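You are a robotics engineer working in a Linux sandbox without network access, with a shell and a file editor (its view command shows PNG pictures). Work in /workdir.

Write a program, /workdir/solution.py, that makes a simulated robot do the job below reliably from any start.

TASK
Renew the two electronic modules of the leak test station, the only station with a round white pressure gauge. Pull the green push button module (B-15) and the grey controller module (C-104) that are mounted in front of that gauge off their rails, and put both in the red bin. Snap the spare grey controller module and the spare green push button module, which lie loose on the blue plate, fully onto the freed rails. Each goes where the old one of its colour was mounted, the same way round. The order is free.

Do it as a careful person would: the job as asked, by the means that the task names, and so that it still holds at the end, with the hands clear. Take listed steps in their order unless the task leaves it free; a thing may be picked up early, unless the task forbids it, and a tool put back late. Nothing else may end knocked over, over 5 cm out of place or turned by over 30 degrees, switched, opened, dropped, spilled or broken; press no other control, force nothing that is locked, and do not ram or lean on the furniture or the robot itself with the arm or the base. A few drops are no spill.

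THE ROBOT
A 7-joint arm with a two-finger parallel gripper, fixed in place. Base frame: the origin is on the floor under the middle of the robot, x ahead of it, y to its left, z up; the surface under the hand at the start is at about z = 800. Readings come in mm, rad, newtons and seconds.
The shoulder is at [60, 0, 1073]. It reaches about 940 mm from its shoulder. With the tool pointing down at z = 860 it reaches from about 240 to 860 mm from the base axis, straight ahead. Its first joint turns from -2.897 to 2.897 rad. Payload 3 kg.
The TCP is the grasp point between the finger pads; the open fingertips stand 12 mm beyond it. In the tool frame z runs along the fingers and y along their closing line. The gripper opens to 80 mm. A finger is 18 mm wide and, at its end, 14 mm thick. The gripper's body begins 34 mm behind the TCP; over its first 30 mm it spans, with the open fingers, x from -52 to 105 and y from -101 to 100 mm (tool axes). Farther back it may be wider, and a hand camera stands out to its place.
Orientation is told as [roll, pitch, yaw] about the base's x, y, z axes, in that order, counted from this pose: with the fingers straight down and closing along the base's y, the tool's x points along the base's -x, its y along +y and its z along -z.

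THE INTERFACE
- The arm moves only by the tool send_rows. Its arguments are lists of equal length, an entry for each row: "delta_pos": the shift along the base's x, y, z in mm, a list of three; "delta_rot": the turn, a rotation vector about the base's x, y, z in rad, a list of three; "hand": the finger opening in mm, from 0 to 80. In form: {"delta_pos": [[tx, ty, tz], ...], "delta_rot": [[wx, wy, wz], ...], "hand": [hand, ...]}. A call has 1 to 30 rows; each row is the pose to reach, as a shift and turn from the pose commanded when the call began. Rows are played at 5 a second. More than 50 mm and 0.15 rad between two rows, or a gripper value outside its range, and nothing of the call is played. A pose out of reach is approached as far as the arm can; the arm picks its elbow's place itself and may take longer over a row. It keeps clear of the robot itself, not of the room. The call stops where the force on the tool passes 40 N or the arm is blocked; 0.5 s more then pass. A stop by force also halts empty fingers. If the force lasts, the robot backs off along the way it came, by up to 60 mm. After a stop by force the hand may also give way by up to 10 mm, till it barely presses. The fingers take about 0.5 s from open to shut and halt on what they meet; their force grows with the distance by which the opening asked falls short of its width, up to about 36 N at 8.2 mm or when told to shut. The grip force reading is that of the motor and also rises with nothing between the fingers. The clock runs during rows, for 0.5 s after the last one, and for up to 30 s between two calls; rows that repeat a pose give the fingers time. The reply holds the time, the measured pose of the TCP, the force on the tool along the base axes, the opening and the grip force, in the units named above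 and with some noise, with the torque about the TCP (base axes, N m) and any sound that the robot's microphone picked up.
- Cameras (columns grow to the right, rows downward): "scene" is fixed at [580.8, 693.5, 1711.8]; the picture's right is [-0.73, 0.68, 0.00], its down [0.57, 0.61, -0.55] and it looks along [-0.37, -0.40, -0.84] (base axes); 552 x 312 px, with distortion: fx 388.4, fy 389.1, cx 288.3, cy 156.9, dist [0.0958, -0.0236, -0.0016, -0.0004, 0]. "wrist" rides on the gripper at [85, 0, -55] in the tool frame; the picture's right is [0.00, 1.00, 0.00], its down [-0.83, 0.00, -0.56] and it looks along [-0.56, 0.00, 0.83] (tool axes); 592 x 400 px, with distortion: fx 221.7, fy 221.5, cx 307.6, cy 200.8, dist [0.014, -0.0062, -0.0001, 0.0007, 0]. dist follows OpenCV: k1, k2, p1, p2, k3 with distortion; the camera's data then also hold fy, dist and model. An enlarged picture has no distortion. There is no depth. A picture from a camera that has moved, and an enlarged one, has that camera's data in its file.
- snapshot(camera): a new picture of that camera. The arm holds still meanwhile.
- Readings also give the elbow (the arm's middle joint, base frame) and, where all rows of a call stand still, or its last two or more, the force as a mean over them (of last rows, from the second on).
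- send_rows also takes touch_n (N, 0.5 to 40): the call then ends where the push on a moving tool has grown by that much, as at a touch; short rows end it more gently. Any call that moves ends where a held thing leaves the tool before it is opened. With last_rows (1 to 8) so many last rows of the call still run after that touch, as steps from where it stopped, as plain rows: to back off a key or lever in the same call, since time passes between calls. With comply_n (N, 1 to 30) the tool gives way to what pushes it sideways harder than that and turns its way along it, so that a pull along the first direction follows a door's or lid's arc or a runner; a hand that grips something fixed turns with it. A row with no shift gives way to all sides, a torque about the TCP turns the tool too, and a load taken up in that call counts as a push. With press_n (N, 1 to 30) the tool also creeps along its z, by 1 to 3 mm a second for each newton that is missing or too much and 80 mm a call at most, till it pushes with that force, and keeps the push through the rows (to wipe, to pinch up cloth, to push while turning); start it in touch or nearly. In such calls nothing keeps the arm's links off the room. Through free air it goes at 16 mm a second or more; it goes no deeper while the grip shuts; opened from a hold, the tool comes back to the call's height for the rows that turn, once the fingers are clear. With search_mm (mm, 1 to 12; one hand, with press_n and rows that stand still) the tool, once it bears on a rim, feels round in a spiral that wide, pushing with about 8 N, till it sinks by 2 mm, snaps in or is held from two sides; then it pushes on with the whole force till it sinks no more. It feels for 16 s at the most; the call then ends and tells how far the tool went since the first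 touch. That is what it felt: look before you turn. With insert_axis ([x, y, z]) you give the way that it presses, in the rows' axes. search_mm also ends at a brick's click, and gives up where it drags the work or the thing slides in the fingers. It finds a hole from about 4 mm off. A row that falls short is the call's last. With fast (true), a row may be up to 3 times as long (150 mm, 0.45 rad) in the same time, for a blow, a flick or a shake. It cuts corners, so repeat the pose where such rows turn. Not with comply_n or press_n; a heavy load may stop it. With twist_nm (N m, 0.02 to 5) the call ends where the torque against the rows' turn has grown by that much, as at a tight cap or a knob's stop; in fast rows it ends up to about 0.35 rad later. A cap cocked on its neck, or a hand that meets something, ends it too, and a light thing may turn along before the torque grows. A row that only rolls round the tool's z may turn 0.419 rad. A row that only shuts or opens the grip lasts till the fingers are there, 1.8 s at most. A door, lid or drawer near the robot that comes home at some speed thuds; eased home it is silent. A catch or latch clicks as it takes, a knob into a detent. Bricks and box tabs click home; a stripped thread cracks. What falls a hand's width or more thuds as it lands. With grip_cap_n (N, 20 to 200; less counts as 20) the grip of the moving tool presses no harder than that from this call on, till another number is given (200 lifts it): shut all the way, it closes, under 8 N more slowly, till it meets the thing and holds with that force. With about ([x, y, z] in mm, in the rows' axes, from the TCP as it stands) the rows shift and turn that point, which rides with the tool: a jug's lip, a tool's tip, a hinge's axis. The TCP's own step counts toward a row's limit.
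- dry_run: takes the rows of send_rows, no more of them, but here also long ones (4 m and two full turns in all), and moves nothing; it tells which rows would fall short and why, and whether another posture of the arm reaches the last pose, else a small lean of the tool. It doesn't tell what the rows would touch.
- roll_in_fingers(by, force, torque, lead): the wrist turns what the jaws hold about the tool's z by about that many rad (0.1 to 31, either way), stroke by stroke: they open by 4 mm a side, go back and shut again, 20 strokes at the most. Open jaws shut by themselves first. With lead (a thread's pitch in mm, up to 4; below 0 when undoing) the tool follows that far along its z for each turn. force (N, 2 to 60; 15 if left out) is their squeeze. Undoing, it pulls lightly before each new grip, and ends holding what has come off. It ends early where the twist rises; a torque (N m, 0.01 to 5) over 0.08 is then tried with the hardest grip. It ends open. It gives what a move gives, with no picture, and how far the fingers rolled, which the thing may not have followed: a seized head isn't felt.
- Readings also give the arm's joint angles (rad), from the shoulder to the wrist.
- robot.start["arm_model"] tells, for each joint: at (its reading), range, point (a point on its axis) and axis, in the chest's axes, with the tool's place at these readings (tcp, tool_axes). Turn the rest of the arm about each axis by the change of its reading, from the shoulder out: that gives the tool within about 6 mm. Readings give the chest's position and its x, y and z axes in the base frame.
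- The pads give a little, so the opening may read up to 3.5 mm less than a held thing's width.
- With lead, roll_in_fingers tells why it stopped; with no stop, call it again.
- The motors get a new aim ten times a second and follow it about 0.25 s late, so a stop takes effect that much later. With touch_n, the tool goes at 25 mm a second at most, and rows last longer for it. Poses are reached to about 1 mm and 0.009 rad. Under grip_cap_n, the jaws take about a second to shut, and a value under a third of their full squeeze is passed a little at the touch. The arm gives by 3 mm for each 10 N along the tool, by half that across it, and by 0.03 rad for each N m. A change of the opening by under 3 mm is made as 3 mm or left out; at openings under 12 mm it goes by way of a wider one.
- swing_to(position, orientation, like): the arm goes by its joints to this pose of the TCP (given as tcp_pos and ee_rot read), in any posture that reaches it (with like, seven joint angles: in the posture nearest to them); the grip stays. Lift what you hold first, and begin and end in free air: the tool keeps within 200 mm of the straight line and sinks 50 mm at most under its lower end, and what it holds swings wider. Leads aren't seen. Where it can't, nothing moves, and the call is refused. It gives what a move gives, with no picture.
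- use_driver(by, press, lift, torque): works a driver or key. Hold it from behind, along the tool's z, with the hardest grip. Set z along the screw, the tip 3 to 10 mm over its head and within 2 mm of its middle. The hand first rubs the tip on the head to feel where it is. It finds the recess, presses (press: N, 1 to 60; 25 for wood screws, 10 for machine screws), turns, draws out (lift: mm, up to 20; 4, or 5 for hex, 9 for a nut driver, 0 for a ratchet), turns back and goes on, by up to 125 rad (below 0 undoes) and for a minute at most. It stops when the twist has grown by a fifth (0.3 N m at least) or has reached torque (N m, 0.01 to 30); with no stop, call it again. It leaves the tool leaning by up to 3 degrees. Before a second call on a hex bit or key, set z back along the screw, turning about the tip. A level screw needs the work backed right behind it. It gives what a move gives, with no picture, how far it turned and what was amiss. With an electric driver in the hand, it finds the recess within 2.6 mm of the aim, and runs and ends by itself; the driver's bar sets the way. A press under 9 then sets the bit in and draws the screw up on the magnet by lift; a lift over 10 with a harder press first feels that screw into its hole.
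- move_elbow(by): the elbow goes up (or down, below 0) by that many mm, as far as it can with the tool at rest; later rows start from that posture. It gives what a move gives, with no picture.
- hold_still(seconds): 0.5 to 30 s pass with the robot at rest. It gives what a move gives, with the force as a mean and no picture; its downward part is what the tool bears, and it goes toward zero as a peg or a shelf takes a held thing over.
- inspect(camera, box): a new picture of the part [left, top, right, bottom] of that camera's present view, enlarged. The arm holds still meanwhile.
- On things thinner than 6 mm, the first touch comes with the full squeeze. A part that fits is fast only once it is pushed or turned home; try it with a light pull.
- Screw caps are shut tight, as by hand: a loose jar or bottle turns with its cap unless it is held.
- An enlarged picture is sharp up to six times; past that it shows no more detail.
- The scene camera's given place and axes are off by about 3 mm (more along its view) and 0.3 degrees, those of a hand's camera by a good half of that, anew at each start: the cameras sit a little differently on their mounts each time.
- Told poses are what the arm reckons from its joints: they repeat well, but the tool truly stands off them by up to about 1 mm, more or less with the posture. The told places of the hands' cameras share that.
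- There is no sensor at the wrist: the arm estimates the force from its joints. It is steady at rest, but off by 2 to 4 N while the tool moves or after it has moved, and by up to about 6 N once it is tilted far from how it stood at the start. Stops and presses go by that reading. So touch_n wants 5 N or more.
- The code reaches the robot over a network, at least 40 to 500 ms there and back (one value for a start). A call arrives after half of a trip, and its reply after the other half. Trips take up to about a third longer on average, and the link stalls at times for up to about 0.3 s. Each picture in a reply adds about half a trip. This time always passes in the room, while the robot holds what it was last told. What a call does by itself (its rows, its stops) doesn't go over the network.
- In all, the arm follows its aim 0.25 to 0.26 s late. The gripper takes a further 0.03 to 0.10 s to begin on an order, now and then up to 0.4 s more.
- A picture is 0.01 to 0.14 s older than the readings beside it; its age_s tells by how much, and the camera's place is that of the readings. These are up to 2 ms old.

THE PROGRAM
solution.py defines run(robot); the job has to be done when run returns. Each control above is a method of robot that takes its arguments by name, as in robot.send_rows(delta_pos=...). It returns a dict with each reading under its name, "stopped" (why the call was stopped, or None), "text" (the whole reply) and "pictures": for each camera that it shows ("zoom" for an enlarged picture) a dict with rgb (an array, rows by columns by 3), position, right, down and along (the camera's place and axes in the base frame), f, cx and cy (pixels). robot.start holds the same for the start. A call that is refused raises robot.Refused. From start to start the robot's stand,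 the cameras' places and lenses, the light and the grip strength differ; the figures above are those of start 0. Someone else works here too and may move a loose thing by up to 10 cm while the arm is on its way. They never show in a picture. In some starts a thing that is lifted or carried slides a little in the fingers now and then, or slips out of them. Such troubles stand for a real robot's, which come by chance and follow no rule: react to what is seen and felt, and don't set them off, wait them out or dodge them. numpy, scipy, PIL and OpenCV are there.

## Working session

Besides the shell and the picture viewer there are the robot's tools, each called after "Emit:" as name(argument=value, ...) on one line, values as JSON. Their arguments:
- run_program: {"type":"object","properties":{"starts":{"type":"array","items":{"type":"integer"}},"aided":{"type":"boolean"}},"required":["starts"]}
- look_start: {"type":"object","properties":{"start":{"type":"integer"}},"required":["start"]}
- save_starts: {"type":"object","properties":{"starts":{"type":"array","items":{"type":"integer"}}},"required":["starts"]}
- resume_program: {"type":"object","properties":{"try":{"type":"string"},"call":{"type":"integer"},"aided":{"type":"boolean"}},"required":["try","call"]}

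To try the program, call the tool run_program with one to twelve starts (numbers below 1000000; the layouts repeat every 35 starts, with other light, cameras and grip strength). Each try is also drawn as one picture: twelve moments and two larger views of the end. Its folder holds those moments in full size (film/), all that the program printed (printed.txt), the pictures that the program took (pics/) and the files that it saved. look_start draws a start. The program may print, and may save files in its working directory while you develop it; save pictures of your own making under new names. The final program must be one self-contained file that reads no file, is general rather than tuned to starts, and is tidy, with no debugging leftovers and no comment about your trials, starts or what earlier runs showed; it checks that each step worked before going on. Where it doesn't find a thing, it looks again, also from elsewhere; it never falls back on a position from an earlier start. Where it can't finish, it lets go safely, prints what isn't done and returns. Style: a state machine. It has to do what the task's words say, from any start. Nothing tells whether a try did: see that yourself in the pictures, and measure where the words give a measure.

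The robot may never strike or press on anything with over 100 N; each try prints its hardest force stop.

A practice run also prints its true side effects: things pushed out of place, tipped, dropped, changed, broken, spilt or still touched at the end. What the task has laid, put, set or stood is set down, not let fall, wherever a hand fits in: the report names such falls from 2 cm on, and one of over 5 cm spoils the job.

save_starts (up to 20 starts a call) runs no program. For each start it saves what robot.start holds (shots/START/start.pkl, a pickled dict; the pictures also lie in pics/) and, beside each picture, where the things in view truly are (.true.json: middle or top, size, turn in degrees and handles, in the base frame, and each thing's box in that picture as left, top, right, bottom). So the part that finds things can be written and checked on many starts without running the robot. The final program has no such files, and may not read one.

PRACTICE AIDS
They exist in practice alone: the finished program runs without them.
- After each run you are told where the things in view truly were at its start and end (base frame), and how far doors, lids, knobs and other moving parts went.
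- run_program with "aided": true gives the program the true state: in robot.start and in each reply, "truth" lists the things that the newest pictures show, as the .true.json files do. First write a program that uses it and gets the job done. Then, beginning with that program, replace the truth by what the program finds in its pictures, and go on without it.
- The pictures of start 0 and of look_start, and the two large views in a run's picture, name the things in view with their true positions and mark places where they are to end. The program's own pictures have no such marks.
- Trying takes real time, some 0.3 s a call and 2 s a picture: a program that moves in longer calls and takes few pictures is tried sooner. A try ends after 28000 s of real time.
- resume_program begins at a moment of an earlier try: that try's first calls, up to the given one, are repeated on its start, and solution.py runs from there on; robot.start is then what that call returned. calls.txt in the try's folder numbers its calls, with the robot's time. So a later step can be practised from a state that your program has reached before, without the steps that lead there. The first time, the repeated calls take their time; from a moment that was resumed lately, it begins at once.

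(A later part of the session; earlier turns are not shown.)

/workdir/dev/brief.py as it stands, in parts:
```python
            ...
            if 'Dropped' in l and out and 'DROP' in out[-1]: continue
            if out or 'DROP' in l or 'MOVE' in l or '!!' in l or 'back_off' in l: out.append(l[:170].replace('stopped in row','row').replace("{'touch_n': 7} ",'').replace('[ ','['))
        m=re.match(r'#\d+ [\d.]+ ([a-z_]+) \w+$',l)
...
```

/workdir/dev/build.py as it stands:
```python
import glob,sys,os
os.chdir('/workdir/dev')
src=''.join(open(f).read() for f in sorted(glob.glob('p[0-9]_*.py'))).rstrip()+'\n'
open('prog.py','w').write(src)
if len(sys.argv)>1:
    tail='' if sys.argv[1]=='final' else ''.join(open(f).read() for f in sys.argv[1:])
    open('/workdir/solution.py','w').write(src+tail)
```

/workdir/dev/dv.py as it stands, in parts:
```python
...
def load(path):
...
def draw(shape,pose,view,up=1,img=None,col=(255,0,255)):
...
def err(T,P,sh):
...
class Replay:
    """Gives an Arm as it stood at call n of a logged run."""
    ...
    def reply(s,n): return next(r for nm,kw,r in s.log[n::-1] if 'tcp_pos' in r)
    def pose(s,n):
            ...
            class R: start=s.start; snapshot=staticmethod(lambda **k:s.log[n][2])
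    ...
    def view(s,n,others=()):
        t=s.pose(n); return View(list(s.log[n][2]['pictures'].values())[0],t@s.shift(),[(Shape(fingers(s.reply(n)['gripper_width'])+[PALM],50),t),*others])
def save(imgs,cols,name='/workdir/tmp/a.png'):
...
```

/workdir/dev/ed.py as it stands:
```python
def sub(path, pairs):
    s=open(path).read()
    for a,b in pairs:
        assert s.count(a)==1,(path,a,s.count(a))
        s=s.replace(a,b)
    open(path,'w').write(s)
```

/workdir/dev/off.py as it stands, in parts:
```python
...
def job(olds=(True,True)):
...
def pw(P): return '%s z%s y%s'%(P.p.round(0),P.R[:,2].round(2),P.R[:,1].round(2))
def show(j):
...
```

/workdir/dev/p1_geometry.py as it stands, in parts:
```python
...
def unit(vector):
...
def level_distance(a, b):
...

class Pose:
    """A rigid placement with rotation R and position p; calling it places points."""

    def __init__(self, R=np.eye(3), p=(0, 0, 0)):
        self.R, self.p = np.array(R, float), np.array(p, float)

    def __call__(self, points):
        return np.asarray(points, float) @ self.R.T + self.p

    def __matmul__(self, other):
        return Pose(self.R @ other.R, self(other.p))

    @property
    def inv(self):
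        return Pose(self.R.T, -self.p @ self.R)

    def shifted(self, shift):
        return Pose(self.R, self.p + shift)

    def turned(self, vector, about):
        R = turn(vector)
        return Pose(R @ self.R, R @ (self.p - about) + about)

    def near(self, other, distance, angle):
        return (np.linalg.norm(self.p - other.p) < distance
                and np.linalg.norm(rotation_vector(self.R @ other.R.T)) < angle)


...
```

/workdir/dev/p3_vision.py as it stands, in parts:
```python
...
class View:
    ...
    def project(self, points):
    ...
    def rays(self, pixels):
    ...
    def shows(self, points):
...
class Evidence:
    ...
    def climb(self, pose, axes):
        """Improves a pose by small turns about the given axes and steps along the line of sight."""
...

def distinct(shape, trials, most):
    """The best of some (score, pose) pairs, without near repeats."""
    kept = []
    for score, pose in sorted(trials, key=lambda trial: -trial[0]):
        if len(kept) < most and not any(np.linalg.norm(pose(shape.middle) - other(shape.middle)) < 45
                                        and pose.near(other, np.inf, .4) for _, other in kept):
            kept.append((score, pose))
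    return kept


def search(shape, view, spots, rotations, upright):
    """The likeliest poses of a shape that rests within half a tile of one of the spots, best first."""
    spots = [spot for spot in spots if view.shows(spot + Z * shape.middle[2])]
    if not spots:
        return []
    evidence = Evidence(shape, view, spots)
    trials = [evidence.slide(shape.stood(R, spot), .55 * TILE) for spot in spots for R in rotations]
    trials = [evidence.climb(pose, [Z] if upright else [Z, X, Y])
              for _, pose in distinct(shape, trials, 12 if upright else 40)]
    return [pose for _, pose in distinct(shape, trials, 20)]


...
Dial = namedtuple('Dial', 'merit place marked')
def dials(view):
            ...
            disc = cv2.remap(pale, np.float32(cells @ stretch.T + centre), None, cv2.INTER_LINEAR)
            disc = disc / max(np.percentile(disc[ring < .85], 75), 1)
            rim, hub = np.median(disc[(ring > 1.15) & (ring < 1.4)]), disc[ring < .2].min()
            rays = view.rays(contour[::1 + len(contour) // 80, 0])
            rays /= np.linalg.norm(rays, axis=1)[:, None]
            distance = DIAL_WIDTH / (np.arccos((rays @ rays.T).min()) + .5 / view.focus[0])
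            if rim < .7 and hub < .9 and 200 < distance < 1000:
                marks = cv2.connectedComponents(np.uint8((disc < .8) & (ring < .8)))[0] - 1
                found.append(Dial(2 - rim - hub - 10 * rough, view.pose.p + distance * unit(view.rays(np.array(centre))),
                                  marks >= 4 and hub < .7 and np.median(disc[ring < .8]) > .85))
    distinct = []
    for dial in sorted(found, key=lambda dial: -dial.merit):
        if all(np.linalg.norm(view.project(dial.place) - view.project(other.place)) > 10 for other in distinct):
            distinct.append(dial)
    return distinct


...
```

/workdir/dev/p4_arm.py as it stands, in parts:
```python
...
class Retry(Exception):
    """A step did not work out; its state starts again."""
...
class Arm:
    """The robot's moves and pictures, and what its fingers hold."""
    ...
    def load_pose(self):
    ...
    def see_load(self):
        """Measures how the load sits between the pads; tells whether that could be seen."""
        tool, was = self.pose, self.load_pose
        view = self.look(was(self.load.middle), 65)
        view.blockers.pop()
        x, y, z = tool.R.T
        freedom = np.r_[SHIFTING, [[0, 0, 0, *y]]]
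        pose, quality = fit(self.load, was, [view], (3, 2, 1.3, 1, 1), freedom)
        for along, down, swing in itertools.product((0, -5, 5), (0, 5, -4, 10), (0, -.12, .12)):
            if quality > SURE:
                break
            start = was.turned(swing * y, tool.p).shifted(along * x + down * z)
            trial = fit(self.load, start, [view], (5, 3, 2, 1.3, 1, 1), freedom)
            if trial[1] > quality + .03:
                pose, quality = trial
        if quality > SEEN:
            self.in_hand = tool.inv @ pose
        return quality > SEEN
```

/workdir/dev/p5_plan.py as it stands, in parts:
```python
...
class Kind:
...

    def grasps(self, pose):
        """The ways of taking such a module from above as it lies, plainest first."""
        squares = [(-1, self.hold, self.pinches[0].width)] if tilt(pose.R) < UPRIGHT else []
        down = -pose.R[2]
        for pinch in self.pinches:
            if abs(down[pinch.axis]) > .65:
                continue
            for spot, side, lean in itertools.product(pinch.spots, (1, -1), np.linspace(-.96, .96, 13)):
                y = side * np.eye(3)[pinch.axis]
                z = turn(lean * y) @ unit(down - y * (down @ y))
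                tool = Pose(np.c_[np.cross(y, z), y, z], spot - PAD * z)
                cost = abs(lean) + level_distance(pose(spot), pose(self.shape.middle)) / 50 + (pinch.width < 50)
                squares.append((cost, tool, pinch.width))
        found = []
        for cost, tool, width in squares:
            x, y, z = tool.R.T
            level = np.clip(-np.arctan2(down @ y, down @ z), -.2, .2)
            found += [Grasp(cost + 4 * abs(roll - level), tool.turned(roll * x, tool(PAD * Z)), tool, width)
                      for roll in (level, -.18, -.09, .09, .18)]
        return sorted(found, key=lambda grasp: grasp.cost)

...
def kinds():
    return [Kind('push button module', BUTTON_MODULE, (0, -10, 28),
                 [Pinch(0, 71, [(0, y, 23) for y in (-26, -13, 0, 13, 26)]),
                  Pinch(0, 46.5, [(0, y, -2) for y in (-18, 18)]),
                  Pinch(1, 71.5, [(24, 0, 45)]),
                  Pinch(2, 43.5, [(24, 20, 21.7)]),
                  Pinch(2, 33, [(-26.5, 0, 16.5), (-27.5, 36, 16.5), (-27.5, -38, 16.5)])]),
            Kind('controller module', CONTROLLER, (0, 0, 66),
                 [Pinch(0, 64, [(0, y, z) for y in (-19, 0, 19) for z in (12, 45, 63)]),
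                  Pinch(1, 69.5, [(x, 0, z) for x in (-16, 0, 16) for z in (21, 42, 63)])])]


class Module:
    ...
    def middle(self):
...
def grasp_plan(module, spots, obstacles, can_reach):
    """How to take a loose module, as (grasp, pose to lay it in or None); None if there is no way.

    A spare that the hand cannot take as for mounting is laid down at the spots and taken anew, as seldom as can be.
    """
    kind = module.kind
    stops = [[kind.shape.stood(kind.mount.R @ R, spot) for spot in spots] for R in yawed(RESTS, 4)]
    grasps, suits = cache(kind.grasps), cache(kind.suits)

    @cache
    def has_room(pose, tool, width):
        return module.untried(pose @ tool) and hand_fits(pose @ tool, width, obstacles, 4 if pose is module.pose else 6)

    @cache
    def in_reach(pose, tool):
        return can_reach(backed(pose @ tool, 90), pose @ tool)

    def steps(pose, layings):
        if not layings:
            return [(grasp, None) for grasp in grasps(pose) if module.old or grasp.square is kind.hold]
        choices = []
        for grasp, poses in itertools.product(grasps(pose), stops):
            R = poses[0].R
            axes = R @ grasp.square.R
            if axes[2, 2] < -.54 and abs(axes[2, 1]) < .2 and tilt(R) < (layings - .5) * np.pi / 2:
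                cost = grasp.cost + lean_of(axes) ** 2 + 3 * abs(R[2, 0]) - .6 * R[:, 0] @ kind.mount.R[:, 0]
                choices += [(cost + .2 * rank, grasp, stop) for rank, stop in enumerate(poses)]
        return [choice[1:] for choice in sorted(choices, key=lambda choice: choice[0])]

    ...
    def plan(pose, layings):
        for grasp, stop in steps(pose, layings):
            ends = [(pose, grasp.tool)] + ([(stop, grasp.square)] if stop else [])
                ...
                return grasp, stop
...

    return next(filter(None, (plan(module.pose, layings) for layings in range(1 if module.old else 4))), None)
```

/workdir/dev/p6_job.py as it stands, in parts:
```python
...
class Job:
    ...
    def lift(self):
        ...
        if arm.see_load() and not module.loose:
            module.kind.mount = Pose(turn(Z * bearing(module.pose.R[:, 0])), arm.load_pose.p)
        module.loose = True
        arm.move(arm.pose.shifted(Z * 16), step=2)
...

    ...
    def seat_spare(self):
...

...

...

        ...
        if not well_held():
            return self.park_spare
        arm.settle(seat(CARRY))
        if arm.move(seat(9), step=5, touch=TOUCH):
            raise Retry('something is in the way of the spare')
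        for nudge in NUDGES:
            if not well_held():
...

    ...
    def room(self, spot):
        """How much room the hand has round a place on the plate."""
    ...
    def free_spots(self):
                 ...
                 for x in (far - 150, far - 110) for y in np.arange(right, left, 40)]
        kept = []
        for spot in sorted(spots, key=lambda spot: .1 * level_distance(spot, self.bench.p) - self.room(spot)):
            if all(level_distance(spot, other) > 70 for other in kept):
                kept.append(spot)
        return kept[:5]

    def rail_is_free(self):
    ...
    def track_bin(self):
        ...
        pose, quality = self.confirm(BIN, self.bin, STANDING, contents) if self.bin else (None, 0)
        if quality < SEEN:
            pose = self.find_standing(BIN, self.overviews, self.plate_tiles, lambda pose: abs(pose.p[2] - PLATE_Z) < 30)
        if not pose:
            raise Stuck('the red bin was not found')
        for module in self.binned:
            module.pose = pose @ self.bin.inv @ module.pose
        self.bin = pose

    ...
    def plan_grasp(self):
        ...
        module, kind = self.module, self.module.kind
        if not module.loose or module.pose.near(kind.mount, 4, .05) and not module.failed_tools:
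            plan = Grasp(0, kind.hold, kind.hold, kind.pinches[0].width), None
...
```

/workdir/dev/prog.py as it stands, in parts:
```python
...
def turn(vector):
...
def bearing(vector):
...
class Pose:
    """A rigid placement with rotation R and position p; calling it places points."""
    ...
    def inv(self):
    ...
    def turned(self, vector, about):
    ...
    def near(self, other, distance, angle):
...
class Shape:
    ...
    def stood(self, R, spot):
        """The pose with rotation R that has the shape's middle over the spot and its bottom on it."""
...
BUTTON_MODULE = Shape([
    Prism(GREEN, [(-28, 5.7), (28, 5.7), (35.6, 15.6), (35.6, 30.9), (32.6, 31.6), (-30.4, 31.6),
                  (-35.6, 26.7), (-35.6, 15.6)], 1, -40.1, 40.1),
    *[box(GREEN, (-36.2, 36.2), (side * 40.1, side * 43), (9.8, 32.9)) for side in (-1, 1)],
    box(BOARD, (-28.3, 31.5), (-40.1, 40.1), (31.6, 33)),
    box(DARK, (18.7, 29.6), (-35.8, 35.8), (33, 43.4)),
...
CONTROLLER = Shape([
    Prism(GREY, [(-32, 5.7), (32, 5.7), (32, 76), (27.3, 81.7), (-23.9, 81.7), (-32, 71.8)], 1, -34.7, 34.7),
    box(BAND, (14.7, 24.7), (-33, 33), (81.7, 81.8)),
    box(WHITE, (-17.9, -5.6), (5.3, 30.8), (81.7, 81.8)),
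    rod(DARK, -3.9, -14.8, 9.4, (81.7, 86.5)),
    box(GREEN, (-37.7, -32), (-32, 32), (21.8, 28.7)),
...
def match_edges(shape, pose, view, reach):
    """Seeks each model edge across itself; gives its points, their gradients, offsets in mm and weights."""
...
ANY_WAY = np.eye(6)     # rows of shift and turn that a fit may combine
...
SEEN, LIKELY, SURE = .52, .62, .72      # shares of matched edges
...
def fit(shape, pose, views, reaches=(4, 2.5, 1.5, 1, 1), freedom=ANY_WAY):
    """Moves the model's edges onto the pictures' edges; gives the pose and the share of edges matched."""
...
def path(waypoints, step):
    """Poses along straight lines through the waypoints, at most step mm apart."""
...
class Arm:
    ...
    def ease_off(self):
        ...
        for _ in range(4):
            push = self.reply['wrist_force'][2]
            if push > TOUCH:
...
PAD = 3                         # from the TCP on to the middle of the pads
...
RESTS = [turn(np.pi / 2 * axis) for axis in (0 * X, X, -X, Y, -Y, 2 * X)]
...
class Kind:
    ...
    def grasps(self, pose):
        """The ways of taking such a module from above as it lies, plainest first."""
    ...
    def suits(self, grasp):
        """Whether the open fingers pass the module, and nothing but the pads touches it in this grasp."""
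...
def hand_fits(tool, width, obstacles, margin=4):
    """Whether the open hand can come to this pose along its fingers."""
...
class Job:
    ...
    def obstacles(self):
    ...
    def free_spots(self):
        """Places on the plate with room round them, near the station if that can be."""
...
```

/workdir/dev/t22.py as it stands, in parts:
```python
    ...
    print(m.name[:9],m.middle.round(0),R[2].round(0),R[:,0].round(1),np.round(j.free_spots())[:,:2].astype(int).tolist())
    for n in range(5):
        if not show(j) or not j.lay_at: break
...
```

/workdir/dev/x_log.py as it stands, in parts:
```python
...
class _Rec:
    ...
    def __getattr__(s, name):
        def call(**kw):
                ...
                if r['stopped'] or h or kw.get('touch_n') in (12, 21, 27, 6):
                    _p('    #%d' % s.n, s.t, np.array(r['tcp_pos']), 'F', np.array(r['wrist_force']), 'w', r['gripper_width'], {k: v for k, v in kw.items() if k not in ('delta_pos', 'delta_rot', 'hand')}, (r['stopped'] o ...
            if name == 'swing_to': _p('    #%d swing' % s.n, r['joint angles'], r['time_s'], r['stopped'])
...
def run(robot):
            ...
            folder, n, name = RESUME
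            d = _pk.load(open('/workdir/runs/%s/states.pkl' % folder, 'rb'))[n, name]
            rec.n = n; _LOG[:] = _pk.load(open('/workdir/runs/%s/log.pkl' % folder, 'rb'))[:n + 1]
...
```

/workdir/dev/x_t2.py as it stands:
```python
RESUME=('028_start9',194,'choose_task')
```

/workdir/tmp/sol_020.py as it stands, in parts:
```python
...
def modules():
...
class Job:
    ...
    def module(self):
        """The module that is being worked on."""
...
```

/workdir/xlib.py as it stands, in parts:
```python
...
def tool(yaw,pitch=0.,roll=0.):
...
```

```bash
cd /workdir/dev && sed -n '/#2[0-9][0-9] .* lift cs/,$p' ../runs/032_start18/trace.txt | sed -n '6,$p' | grep "see_load\|touch_n\|confirm" | cut -c1-190 | sed -n '1,14p;44,70p' | sed "s/stopped in row//; s/the force on the tool//"; python3 - <<'E'
from dv import *
r=Replay('032_start18'); st=pickle.load(open('/workdir/runs/032_start18/states.pkl','rb'))
ims=[]
for n,key,sh in ((28,(27,'lift'),BUTTON_MODULE),(56,(55,'lift'),BUTTON_MODULE),(141,(140,'lift'),CONTROLLER),(203,(202,'lift'),CONTROLLER)):
    v=r.view(n); P=r.pose(n)@Pose(*st[key]['in_hand'])
    P2,q=fit(sh,P,[v],(3,2,1.3,1,1),ANY_WAY); print(n,q,err(P,P2,sh),len(match_edges(sh,P2,v,1)[0])/len(sh.points), r.reply(n)['gripper_width'],r.reply(n)['wrist_force'],r.reply(n)['tcp_pos'],r.reply(n)['ee_rot'])
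    ims.append(draw(sh,P2,v))
save(ims,2)
E
```

```text
  #210 confirm [ 424.8 -179.3  865.2] up[ 0  0 10] x[10  0  0] q0.61 0s
  #220 confirm [446.4 179.1 842.5] up[ 0  0 10] x[10  0  0] q0.86 0s
  #222 confirm [446.5 179.3 842.3] up[ 0  0 10] x[10  0  0] q0.85 0s
  #229 see_load True [ 0.3  0.5 65.9][-0.  -0.3 -0.1] 0s
  #232 see_load True [ 0.3  0.4 65.9][-0.1 -0.3 -0.1] 0s
  #237 see_load True [ 0.3  0.4 65.9][ 0.  -0.3 -0.1] 0s
    #241 697.8 [668.5 198.7 947.4] F [-0.2 -0.3  0.9] w 64.0 {'touch_n': 12}  11: touch b [] [ 0.2 -0.2  5.3]
  #243 see_load True [ 0.3  0.4 65.9][-0.1 -0.3 -0.1] 0s
    #247 706.0 [668.6 197.3 947.3] F [-0.1 -0.6  0.9] w 64.0 {'touch_n': 12}  11: touch b [] [ 0.4 -1.5  5.2]
  #249 see_load True [ 0.3  0.4 65.9][ 0.  -0.3 -0.1] 0s
    #253 714.7 [668.7 199.7 947.2] F [-1.4 -0.8  1.2] w 64.0 {'touch_n': 12}  13: touch b [] [0.4 0.8 5.1]
  #255 see_load True [ 0.3  0.4 65.9][ 0.  -0.3 -0.1] 0s
    #259 723.4 [669.6 198.7 947.3] F [-1.  -0.7  1.9] w 64.0 {'touch_n': 12}  12: touch b [] [1.2 0.3 5.2]
  #261 see_load True [ 0.3  0.4 65.9][ 0.  -0.3 -0.1] 0s
    #361 879.2 [670.1 198.7 942.5] F [-0.1  2.1  0.3] w 64.0 {'touch_n': 21}  24: touch b ['heard: snap'] [1.2 1.  0.6]
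  #362 see_load True [ 0.3 -0.6 66.5][-0.3 -0.2 -0.1] 0s
    #363 882.0 [670.1 198.6 942.5] F [ 0.   1.9 -2.6] w 64.0 {'touch_n': 6}  7: touch by [] [ 1.2  1.  -0.2]
  #367 confirm [666.8 199.7 918.4] up[ 0  0 10] x[10  0  0] q0.83 seat [ 1.3  1.5 -0.6] 0s
28 0.7723670918655419 (array([ 0.2, -0.1,  0.3]), array([ 0.1, -0.2, -0.1])) 0.3029411764705882 70.6 [0.2, -0.2, -0.1] [691.7, 97.8, 904.4] [0.009, -0.005, 1.576]
56 0.5304354012867867 (array([ 0.6, -0.1, -0.9]), array([-1.1,  7.4, -0.3])) 0.28907563025210087 71.2 [-0.4, -0.3, 2.1] [690.5, 98.2, 908.0] [-0.206, -0.005, 1.57]
141 0.7975823804586123 (array([-0. ,  0.6, -0.1]), array([ 0.5, -1.4, -0. ])) 0.392 64.0 [0.4, 0.7, 0.6] [669.5, 199.8, 942.2] [0.007, 0.014, 1.574]
203 0.8067812526460262 (array([-0.2, -0. ,  0.5]), array([0.1, 0. , 0. ])) 0.3944 64.0 [0.7, -0.9, 0.7] [449.8, 180.2, 865.6] [0.002, 0.003, 1.567]
```

View /workdir/tmp/a.png

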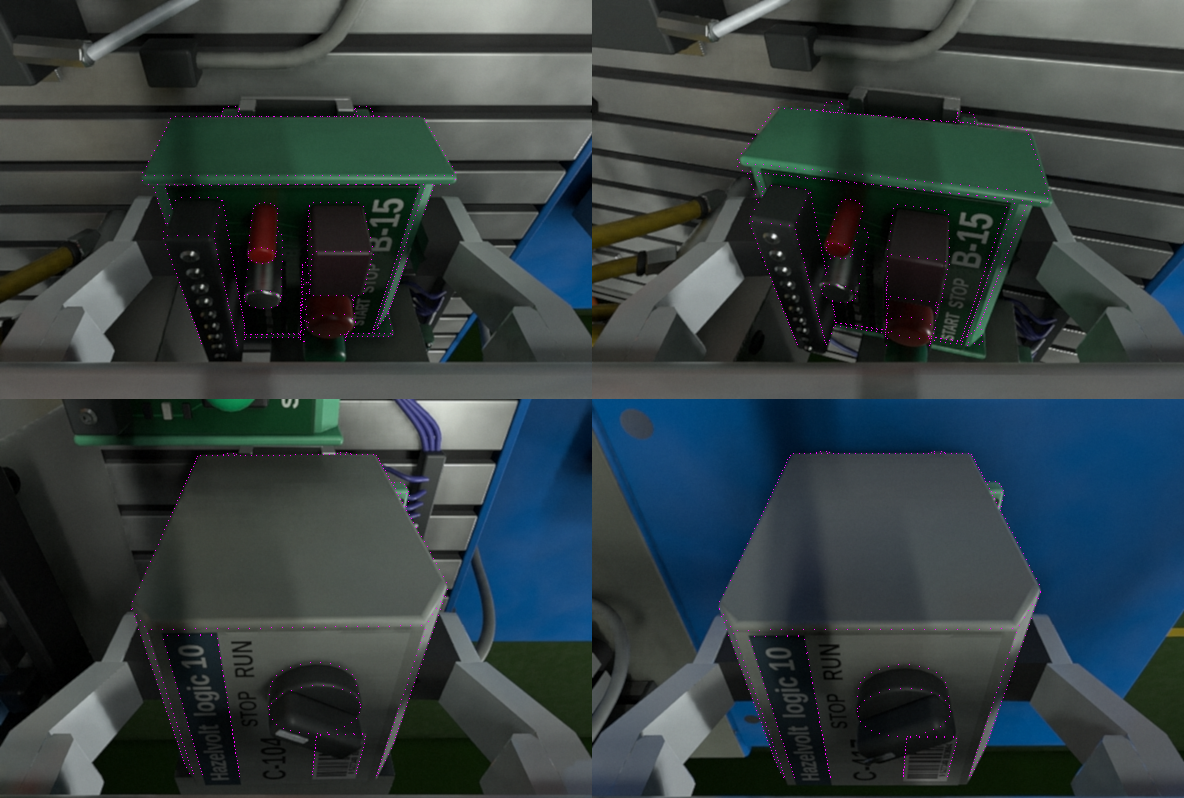

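```bash
cd /workdir/dev && cat > t24.py <<'E'
from dv import *
import re
rows={0:[],2:[]}
for d in sorted(glob.glob('/workdir/runs/0[2-9][0-9]_*')):
    if not os.path.exists(d+'/states.pkl') or d[14:17] in ('025','026','027','028','029','030'): continue
    run=d[14:]; r=Replay(run); st=pickle.load(open(d+'/states.pkl','rb')); keys=sorted(st)
    for k,hold in ((0,np.array([0,-10,28])),(2,np.array([0,0,66]))):
        a=[key for key in keys if key[1]=='lift' and st[key]['cur']==k]; b=[key for key in keys if key[1]=='bin_old' and st[key]['cur']==k]; c=[key for key in keys if key[1]=='check_seat' and st[key]['cur']==k+1]
        if not(a and b and c): continue
        mount=Pose(*st[b[0]]['mods'][k][4]); load=r.pose(a[0][0])@Pose(*st[b[0]]['in_hand']); seen=Pose(*st[a[0]]['mods'][k][0])
        seated=Pose(*st[c[-1]]['mods'][k+1][0])
        A=mount.inv(seated.p); B=mount.R.T@(seated.p-(load(hold)-mount.R@hold)); C=mount.R.T@(seated.p-(seen(hold)-mount.R@hold))
        rows[k].append(np.r_[A,B,C]); 
        if len(sys.argv)>1: print(run,k,A.round(1),B.round(1),C.round(1))
for k,v in rows.items():
    v=np.array(v); print(k,len(v),'\nmean',v.mean(0).round(2),'\nstd ',v.std(0).round(2),'\nmax ',abs(v).max(0).round(2))
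E
python3 t24.py
```

```text
0 10 
mean [-0.05  0.39 -0.29 -0.09  0.41 -0.29 -0.02  0.4  -0.06] 
std  [0.2  0.42 0.2  0.2  0.44 0.2  0.18 0.48 0.23] 
max  [0.42 0.83 0.8  0.45 0.94 0.84 0.38 0.93 0.58]
2 10 
mean [ 0.38  0.35 -0.29  0.27 -0.21 -0.29  0.16 -0.03 -0.02] 
std  [0.46 0.44 0.27 0.37 0.47 0.27 0.2  0.57 0.28] 
max  [1.24 1.13 0.82 0.78 0.77 0.82 0.5  1.15 0.51]
```

```bash
cd /workdir/dev && python3 - <<'E'
from ed import sub
sub('p6_job.py',[
('''            module.kind.mount = Pose(turn(Z * bearing(module.pose.R[:, 0])), arm.load_pose.p)
''','''            R, held = turn(Z * bearing(module.pose.R[:, 0])), module.kind.hold.p
            module.kind.mount = Pose(R, arm.load_pose(held) - R @ held)
'''),
("module.pose.near(kind.mount, 4, .05)","module.pose.near(kind.mount, 7, .05)"),
("            raise Retry('something is in the way of the spare')\n","            return self.park_spare\n"),
])
sub('p4_arm.py',[
('''        if quality > SEEN:
            self.in_hand = tool.inv @ pose
''','''        if quality < SEEN:
            pose, quality = max((fit(self.load, was.turned(roll * x, tool.p), [view], (5, 3, 2, 1.3, 1, 1))
                                 for roll in (-.18, -.09, .09, .18)), key=lambda trial: trial[1])
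        if quality > SEEN:
            self.in_hand = tool.inv @ pose
''')])
E
cat > t25.py <<'E'
from dv import *
for run,n,key,sh in (('032_start18',56,(55,'lift'),BUTTON_MODULE),('032_start20',180,(179,'lift'),CONTROLLER),('028_start9',181,(180,'lift'),BUTTON_MODULE)):
    r=Replay(run); st=pickle.load(open('/workdir/runs/%s/states.pkl'%run,'rb'))
    class R: start=r.start; inspect=staticmethod(lambda **k:r.log[n][2])
    a=Arm(R); a.reply=r.reply(n); a.camera.pose=Pose(*st[key]['cam']); a.load=sh; was=a.in_hand=Pose(*st[key]['in_hand'])
    print(a.see_load(),err(was,a.in_hand,sh)); v=r.view(n); print(fit(sh,a.load_pose,[v],(1,1))[1])
    globals().setdefault('ims',[]).append(draw(sh,a.load_pose,v))
save(ims,3)
E
python3 t25.py
```

```text
True (array([-0. , -0.5,  0.2]), array([-0.1, 10.2,  0. ]))
0.7949136892827878
True (array([-1.9, -0. ,  0.6]), array([0. , 5.9, 0.3]))
0.8087726629311401
False (array([-0., -0.,  0.]), array([0., 0., 0.]))
0.44722781538307443
```

View /workdir/tmp/a.png

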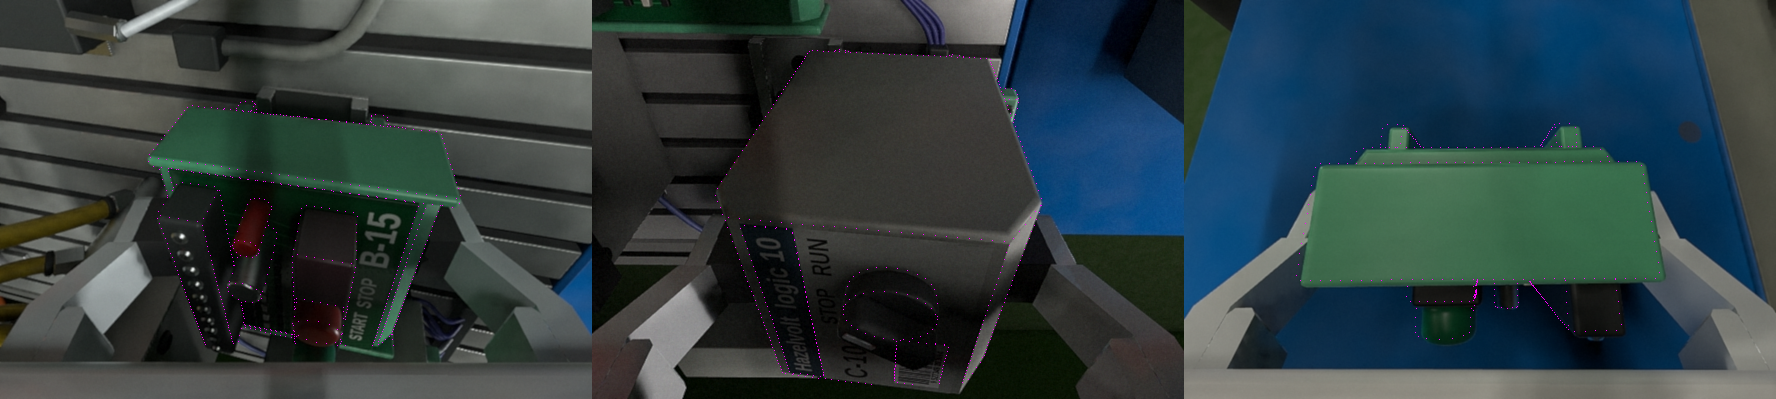

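```bash
cd /workdir/dev && python3 - <<'E'
from ed import sub
sub('p5_plan.py',[
("if module.old or grasp.square is kind.hold]","if module.old or grasp.tool.near(kind.hold, 3, .06)]"),
("for roll in (level, -.18, -.09, .09, .18)]","for roll in (level, 0, -.18, -.09, .09, .18)]"),
])
sub('p3_vision.py',[
('''                found.append(Dial(2 - rim - hub - 10 * rough, view.pose.p + distance * unit(view.rays(np.array(centre))),
                                  marks >= 4 and hub < .7 and np.median(disc[ring < .8]) > .85))
    distinct = []
    for dial in sorted(found, key=lambda dial: -dial.merit):
        if all(np.linalg.norm(view.project(dial.place) - view.project(other.place)) > 10 for other in distinct):
            distinct.append(dial)
    return distinct
''','''                place = view.pose.p + distance * unit(view.rays(np.array(centre)))
                marked = marks >= 4 and hub < .7 and np.median(disc[ring < .8]) > .85
                found.append(Dial(2 - rim - hub - 10 * rough, place, marked))
    return distinct(sorted(found, key=lambda dial: -dial.merit),
                    lambda a, b: np.linalg.norm(view.project(a.place) - view.project(b.place)) <= 10)
'''),
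('''def distinct(shape, trials, most):
    """The best of some (score, pose) pairs, without near repeats."""
    kept = []
    for score, pose in sorted(trials, key=lambda trial: -trial[0]):
        if len(kept) < most and not any(np.linalg.norm(pose(shape.middle) - other(shape.middle)) < 45
                                        and pose.near(other, np.inf, .4) for _, other in kept):
            kept.append((score, pose))
    return kept


''',''),
('''    spots = [spot for spot in spots if view.shows(spot + Z * shape.middle[2])]
''','''    def best_poses(trials, most):
        return distinct([pose for _, pose in sorted(trials, key=lambda trial: -trial[0])], alike, most)

    def alike(a, b):
        return np.linalg.norm(a(shape.middle) - b(shape.middle)) < 45 and a.near(b, np.inf, .4)

    spots = [spot for spot in spots if view.shows(spot + Z * shape.middle[2])]
'''),
('''    trials = [evidence.climb(pose, [Z] if upright else [Z, X, Y])
              for _, pose in distinct(shape, trials, 12 if upright else 40)]
    return [pose for _, pose in distinct(shape, trials, 20)]
''','''    axes, most = ([Z], 12) if upright else ([Z, X, Y], 40)
    return best_poses([evidence.climb(pose, axes) for pose in best_poses(trials, most)], 20)
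'''),
])
sub('p1_geometry.py',[
('''class Pose:
''','''def distinct(things, alike, most=np.inf):
    """The first things of a list, leaving out those that are like an earlier one."""
    kept = []
    for thing in things:
        if len(kept) < most and not any(alike(thing, other) for other in kept):
            kept.append(thing)
    return kept


class Pose:
''')])
sub('p6_job.py',[
('''        kept = []
        for spot in sorted(spots, key=lambda spot: .1 * level_distance(spot, self.bench.p) - self.room(spot)):
            if all(level_distance(spot, other) > 70 for other in kept):
                kept.append(spot)
        return kept[:5]
''','''        spots.sort(key=lambda spot: .1 * level_distance(spot, self.bench.p) - self.room(spot))
        return distinct(spots, lambda a, b: level_distance(a, b) < 70, 5)
''')])
E
python3 build.py; awk 'length>120{print FILENAME": "FNR": "length}' p?_*.py; (timeout 500 python3 t22.py 5 6 > a.txt 2>&1 & sleep 2; timeout 500 python3 t22.py 6 6 > b.txt 2>&1; wait; cat a.txt b.txt | sed 's/\[\[.*//; s/ z\[.*lay/ lay/; s/take spare//; s/push button module//; s/controller module//' | grep -v "c-1.00")
```

```text
spare con [387. -19. 835.] [-1.  0.  0.] [ 0.  0. -1.] 
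  STUCK the spare  lies where the hand cannot take it 7s
spare con [419.  70. 835.] [1. 0. 0.] [0. 0. 1.] 
    w 69.5 c0.03 [419.  71. 841.] lay up[1. 0. 0.] at [440. 154. 835.] 6s
    w 69.5 c1.03 [440. 132. 856.] lay up[0. 0. 1.] at [440. 154. 843.] 3s
spare pus [445.  83. 825.] [ 0.  0. -1.] [1.  0.1 0. ] 
  STUCK the spare  lies where the hand cannot take it 108s
spare con [472.  32. 843.] [0. 0. 1.] [ 0.9 -0.4  0. ] 
spare pus [524.  22. 836.] [1. 0. 0.] [ 0. -0.  1.] 
    w 71.5 c0.57 [504.  31. 863.] lay up[1. 0. 0.] at [440. 314. 836.] 4s
    w 71.5 c1.37 [440. 337. 862.] lay up[0. 0. 1.] at [ 440. -446.  825.] 1s
spare con [383. 133. 843.] [ 0.  0. -1.] [ 1.  -0.2  0. ] 
    w 69.5 c0.70 [388. 132. 868.] lay up[1. 0. 0.] at [440. 154. 835.] 11s
    w 69.5 c1.03 [440. 132. 856.] lay up[0. 0. 1.] at [440. 154. 843.] 3s
spare pus [520. -28. 825.] [0. 0. 1.] [0.5 0.9 0. ] 
  STUCK the spare  lies where the hand cannot take it 6s
spare con [510. -19. 843.] [ 0.  0. -1.] [ 0.7 -0.7  0. ] 
    w 64 c0.06 [512. -21. 878.] lay up[ 0.  0. -1.] at [440. 154. 843.] 21s
    w 69.5 c1.38 [461. 154. 868.] lay up[1. 0. 0.] at [ 440. -446.  835.] 15s
    w 69.5 c1.40 [ 440. -424.  856.] lay up[0. 0. 1.] at [440. 234. 843.] 2s
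spare pus [484.  -2. 836.] [-1.  0.  0.] [ 0.  0. -1.] 
    w 33 c1.16 [479.  -8. 866.] lay up[-1.  0.  0.] at [440. 314. 836.] 81s
    w 33 c2.74 [448. 354. 865.] lay up[ 0. -1.  0.] at [ 440. -446.  843.] 5s
    w 71 c1.03 [ 440. -446.  871.] lay up[0. 0. 1.] at [ 440. -446.  825.] 1s
spare pus [505.  94. 836.] [-1.  0.  0.] [ 0. -0. -1.] 
    w 33 c2.78 [475.  67. 866.] lay up[ 0. -1.  0.] at [440. 314. 843.] 3s
    w 71 c1.03 [440. 314. 871.] lay up[0. 0. 1.] at [ 440. -446.  825.] 1s
spare pus [453. 105. 843.] [0. 1. 0.] [ 0.4 -0.9  0. ] 
    w 43.5 c1.48 [464.  84. 866.] lay up[0. 1. 0.] at [ 440. -446.  843.] 11s
    w 71 c0.99 [ 440. -447.  858.] lay up[0. 0. 1.] at [ 440. -446.  825.] 4s
spare pus [526.  74. 836.] [-1.  0.  0.] [ 0.  0. -1.] 
    w 33 c1.16 [519.  72. 866.] lay up[-1.  0.  0.] at [440. 314. 836.] 87s
    w 33 c2.74 [448. 354. 865.] lay up[ 0. -1.  0.] at [ 440. -446.  843.] 6s
    w 71 c1.03 [ 440. -446.  871.] lay up[0. 0. 1.] at [ 440. -446.  825.] 1s
```

```bash
cd /workdir/dev && cat > t23.py <<'E'
from off import *
j=job(); m=j.modules[1]; j.module=m; kind=m.kind
j.modules[0].pose=Pose(p=(425,-140,805)); 
obs=j.obstacles()
for R in (RESTS[5],RESTS[1]):
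  for spot in j.free_spots():
    for yaw in range(4):
      P=m.shape.stood(turn(Z*yaw*np.pi/2)@R,spot)
      gs={id(g.square):g for g in kind.grasps(P) if g.width==71}.values()
      d={}
      for g in gs:
        g=g._replace(tool=g.square); T=P@g.tool; lean=round(float(np.arctan2(T.R[2,0],-T.R[2,2])),2)
        if (lean>.7 if R is RESTS[5] else -.9<lean<-.5) and hand_fits(T,71,obs,6) and kind.suits(g): d.setdefault((lean,tuple(T.R[:2,2].round(1).tolist())),[]).append(int(round(g.tool(PAD*Z)[1])))
      if d: print(R[2].round(0),spot[:2].round(),yaw,d)
E
python3 t23.py
```

```text
[ 0.  0. -1.] [440. 314.] 0 {(0.8, (0.0, -0.7)): [-26], (0.96, (0.0, -0.8)): [-26]}
[ 0.  0. -1.] [440. 314.] 2 {(0.8, (-0.0, -0.7)): [26], (0.96, (-0.0, -0.8)): [26]}
[ 0.  0. -1.] [ 440. -446.] 0 {(0.8, (0.0, 0.7)): [26], (0.96, (0.0, 0.8)): [26]}
[ 0.  0. -1.] [ 440. -446.] 2 {(0.8, (0.0, 0.7)): [-26], (0.96, (0.0, 0.8)): [-26]}
[ 0.  0. -1.] [ 440. -366.] 0 {(0.8, (0.0, 0.7)): [26], (0.96, (0.0, 0.8)): [26]}
[ 0.  0. -1.] [ 440. -366.] 2 {(0.8, (0.0, 0.7)): [-26], (0.96, (0.0, 0.8)): [-26]}
[0. 1. 0.] [ 440. -446.] 0 {(-0.64, (0.0, 0.6)): [13, 26], (-0.8, (0.0, 0.7)): [13, 26]}
[0. 1. 0.] [ 440. -446.] 2 {(-0.64, (0.0, 0.6)): [26], (-0.8, (0.0, 0.7)): [26]}
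[0. 1. 0.] [ 440. -366.] 0 {(-0.64, (0.0, 0.6)): [13, 26], (-0.8, (0.0, 0.7)): [13, 26]}
[0. 1. 0.] [ 440. -366.] 2 {(-0.64, (0.0, 0.6)): [26], (-0.8, (0.0, 0.7)): [26]}
[0. 1. 0.] [400. 114.] 0 {(-0.64, (0.0, 0.6)): [13, 26]}
[0. 1. 0.] [400. 114.] 2 {(-0.64, (0.0, 0.6)): [26]}
```

```bash
cd /workdir/dev && cat > t26.py <<'E'
from off import *
j=job(); m=j.modules[1]; j.module=m; kind=m.kind
j.modules[0].pose=Pose(p=(425,-140,805)); j.modules[0].done=j.modules[2].done=j.modules[3].done=True
obs=j.obstacles()
m.pose=m.shape.stood(RESTS[5],j.free_spots()[1]); show(j)
m.pose=m.shape.stood(turn(Z*.1)@RESTS[5],np.array([445,83,800.]))
ok=[g for g in kind.grasps(m.pose) if hand_fits(m.pose@g.tool,g.width,obs) and kind.suits(g)]
print(len(ok))
for g in ok[:6]:
    print(g.width,round(g.cost,2),pw(m.pose@g.tool),[[hand_fits(m.shape.stood(turn(Z*k*np.pi/2)@RESTS[5],s)@g.square,g.width,obs,6) for k in range(4)] for s in j.free_spots()[1:3]])
E
python3 t26.py
```

```text
  take spare push button module w 71 c1.48 [440. 342. 828.] z[ 0.   -0.82 -0.57] y[-1.  0.  0.] lay up[ 0. -1.  0.] at [ 440. -446.  843.] 85s
157
71 0.0 [445.  83. 829.] z[ 0.  0. -1.] y[-1.  -0.1  0. ] [[False, False, np.False_, False], [True, np.False_, True, True]]
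71 0.0 [445.  83. 829.] z[ 0.  0. -1.] y[-1.  -0.1  0. ] [[False, False, np.False_, False], [True, np.False_, True, True]]
71 0.16 [445.  83. 829.] z[-0.02  0.16 -0.99] y[-1.  -0.1  0. ] [[False, False, np.False_, False], [True, np.False_, True, True]]
71 0.16 [445.  83. 829.] z[-0.02  0.16 -0.99] y[-1.  -0.1  0. ] [[False, False, np.False_, False], [True, np.False_, True, True]]
71 0.16 [445.  83. 829.] z[-0.02  0.16 -0.99] y[1.  0.1 0. ] [[np.False_, False, True, False], [True, True, True, np.False_]]
71 0.16 [445.  83. 829.] z[-0.02  0.16 -0.99] y[1.  0.1 0. ] [[np.False_, False, True, False], [True, True, True, np.False_]]
```

```bash
cd /workdir/dev && cat > t26.py <<'E'
from off import *
j=job(); m=j.modules[1]; j.module=m; kind=m.kind
j.modules[0].pose=Pose(p=(425,-140,805)); j.modules[0].done=j.modules[2].done=j.modules[3].done=True
sp=j.free_spots()
for R in (RESTS[1],RESTS[2]):
  for s in (sp[2],sp[4]):
    for k in (0,2):
        m.pose=m.shape.stood(turn(Z*k*np.pi/2)@R,s); print(R[2].round(0),s[:2].round(),k,end=''); show(j); sys.stdout.flush()
E
timeout 400 python3 t26.py
```

```text
[0. 1. 0.] [ 440. -446.] 0  take spare push button module w 71 c0.99 [ 440. -447.  858.] z[ 0.    0.82 -0.57] y[1. 0. 0.] lay up[0. 0. 1.] at [ 440. -446.  825.] 4s
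[0. 1. 0.] [ 440. -446.] 2  take spare push button module w 71 c0.03 [ 440. -448.  859.] z[ 0.  0. -1.] y[-1.  0.  0.] lay up[0. 1. 0.] at [ 440. -446.  843.] 11s
[0. 1. 0.] [400. 114.] 0  take spare push button module w 71 c0.67 [400. 114. 858.] z[ 0.   0.6 -0.8] y[-1.  0.  0.] lay up[0. 0. 1.] at [ 440. -446.  825.] 2s
[0. 1. 0.] [400. 114.] 2  take spare push button module w 71 c0.03 [400. 112. 859.] z[ 0.  0. -1.] y[-1.  0.  0.] lay up[0. 1. 0.] at [ 440. -446.  843.] 11s
[ 0. -1.  0.] [ 440. -446.] 0  take spare push button module w 71 c0.03 [ 440. -448.  872.] z[ 0.  0. -1.] y[-1.  0.  0.] lay up[ 0. -1.  0.] at [440. 314. 843.] 6s
[ 0. -1.  0.] [ 440. -446.] 2  take spare push button module w 71 c0.99 [ 440. -447.  871.] z[ 0.    0.82 -0.57] y[-1.  0.  0.] lay up[0. 0. 1.] at [ 440. -446.  825.] 1s
[ 0. -1.  0.] [400. 114.] 0  take spare push button module w 71 c0.03 [400. 112. 859.] z[ 0.  0. -1.] y[-1.  0.  0.] lay up[ 0. -1.  0.] at [440. 314. 843.] 6s
[ 0. -1.  0.] [400. 114.] 2  take spare push button module w 71 c0.67 [400. 114. 871.] z[ 0.   0.6 -0.8] y[-1.  0.  0.] lay up[0. 0. 1.] at [ 440. -446.  825.] 1s
```

```bash
cd /workdir/dev && python3 - <<'E'
from ed import sub
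sub('p5_plan.py',[
('''    def grasps(self, pose):
        """The ways of taking such a module from above as it lies, plainest first."""
''','''    def grasps(self, pose, askew):
        """The ways of taking such a module from above, plainest first; with askew, also with the pads not flat on."""
'''),
("for roll in (level, 0, -.18, -.09, .09, .18)]","for roll in ((level, 0, -.18, -.09, .09, .18) if askew else (0,))]"),
('''    grasps, suits = cache(kind.grasps), cache(kind.suits)

''','''    suits = cache(kind.suits)

    @cache
    def grasps(pose):
        return kind.grasps(pose, askew=pose is module.pose)

'''),
("range(1 if module.old else 4)","range(1 if module.old else 6)"),
])
E
sed -i 's/for n in range(5)/for n in range(7)/' t22.py; (timeout 560 python3 t22.py 5 14 > a.txt 2>&1 & sleep 2; timeout 560 python3 t22.py 7 14 > b.txt 2>&1; wait; cat a.txt b.txt | python3 -c "
import sys,re
out=''
for l in sys.stdin:
    if l.startswith('spare'): out+='\n'+l.split('[[')[0][:46]+' :'
    elif 'STUCK' in l: out+=' STUCK '+l.split()[-1]
    else: out+=' '+(re.sub(r'[ .]+',' ',l.split('lay up')[1].split(']')[0])+']' if 'lay' in l else 'hold')+l.split()[-1]
print(out)")
```

```text
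spare con [387. -19. 835.] [-1.  0.  0.] [ 0.  : STUCK 7s
spare con [419.  70. 835.] [1. 0. 0.] [0. 0. 1 : [1 0 0 ]3s [0 0 1 ]3s hold0s
spare pus [445.  83. 825.] [ 0.  0. -1.] [1.   : [ 0 0 -1 ]72s [0 1 0 ]57s [0 1 0 ]5s [0 0 1 ]5s hold0s
spare con [472.  32. 843.] [0. 0. 1.] [ 0.9 -0 : hold0s
spare pus [524.  22. 836.] [1. 0. 0.] [ 0. -0. : [1 0 0 ]2s [0 0 1 ]1s hold0s
spare con [383. 133. 843.] [ 0.  0. -1.] [ 1.  : [1 0 0 ]10s [0 0 1 ]3s hold0s
spare con [414.  45. 835.] [-1.  0.  0.] [ 0.  : [0 0 1 ]2s hold0s
spare pus [419.  44. 825.] [ 0.  0. -1.] [0.7  : [ 0 0 -1 ]65s [ 0 -1 0 ]36s [ 0 -1 0 ]4s [0 0 1 ]1s hold0s
spare pus [519.  55. 825.] [0. 0. 1.] [ 1.  -0 : [0 0 1 ]1s hold0s
spare con [491. 127. 843.] [ 0.  0. -1.] [0.9  : [ 0 0 -1 ]36s [-1 0 0 ]6s [0 0 1 ]1s hold0s
spare con [398. 129. 835.] [1. 0. 0.] [ 0. -0. : [0 0 1 ]2s hold0s
spare pus [512.  15. 843.] [ 0. -1.  0.] [1.   : [0 0 1 ]1s hold0s
spare pus [498. 111. 843.] [ 0. -1.  0.] [1.   : [ 0 -1 0 ]4s [0 0 1 ]1s hold0s
spare pus [520.  62. 825.] [ 0.  0. -1.] [ 1.  : STUCK 7s
spare con [417.  39. 843.] [ 0.  0. -1.] [1.   : [1 0 0 ]10s [0 0 1 ]3s hold0s
spare con [516. 153. 843.] [0. 0. 1.] [ 0.8 -0 : hold0s
spare pus [422.  72. 843.] [ 0. -1.  0.] [0.9  : [ 0 -1 0 ]6s [0 0 1 ]1s hold0s
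spare pus [544. 152. 836.] [1. 0. 0.] [ 0. -0. : [1 0 0 ]3s [0 0 1 ]1s hold0s
spare con [406. 111. 835.] [0. 1. 0.] [ 0.6 -0 : [0 1 0 ]2s [0 0 1 ]1s hold0s
spare con [465.  77. 843.] [0. 0. 1.] [1.  0.2 : hold0s
spare con [462.  27. 835.] [-1.  0.  0.] [ 0.  : [-1 0 0 ]4s [0 0 1 ]2s hold0s
spare con [494.  16. 835.] [0. 1. 0.] [1.  0.1 : [0 1 0 ]3s [0 0 1 ]1s hold0s
spare con [405.  32. 843.] [ 0.  0. -1.] [ 1.  : [1 0 0 ]10s [0 0 1 ]3s hold0s
spare pus [520. 117. 836.] [-1.  0.  0.] [ 0.  : [ 0 -1 0 ]14s [0 0 1 ]1s hold0s
spare pus [390.  59. 836.] [1. 0. 0.] [0. 0. 1 : [1 0 0 ]3s [0 0 1 ]1s hold0s
spare con [515.  57. 835.] [0. 1. 0.] [0.9 0.4 : [0 1 0 ]3s [0 0 1 ]1s hold0s
spare con [485. 126. 835.] [1. 0. 0.] [0. 0. 1 : [0 0 1 ]1s hold0s
spare con [420.  63. 835.] [-1.  0.  0.] [ 0.  : [0 0 1 ]2s hold0s
```

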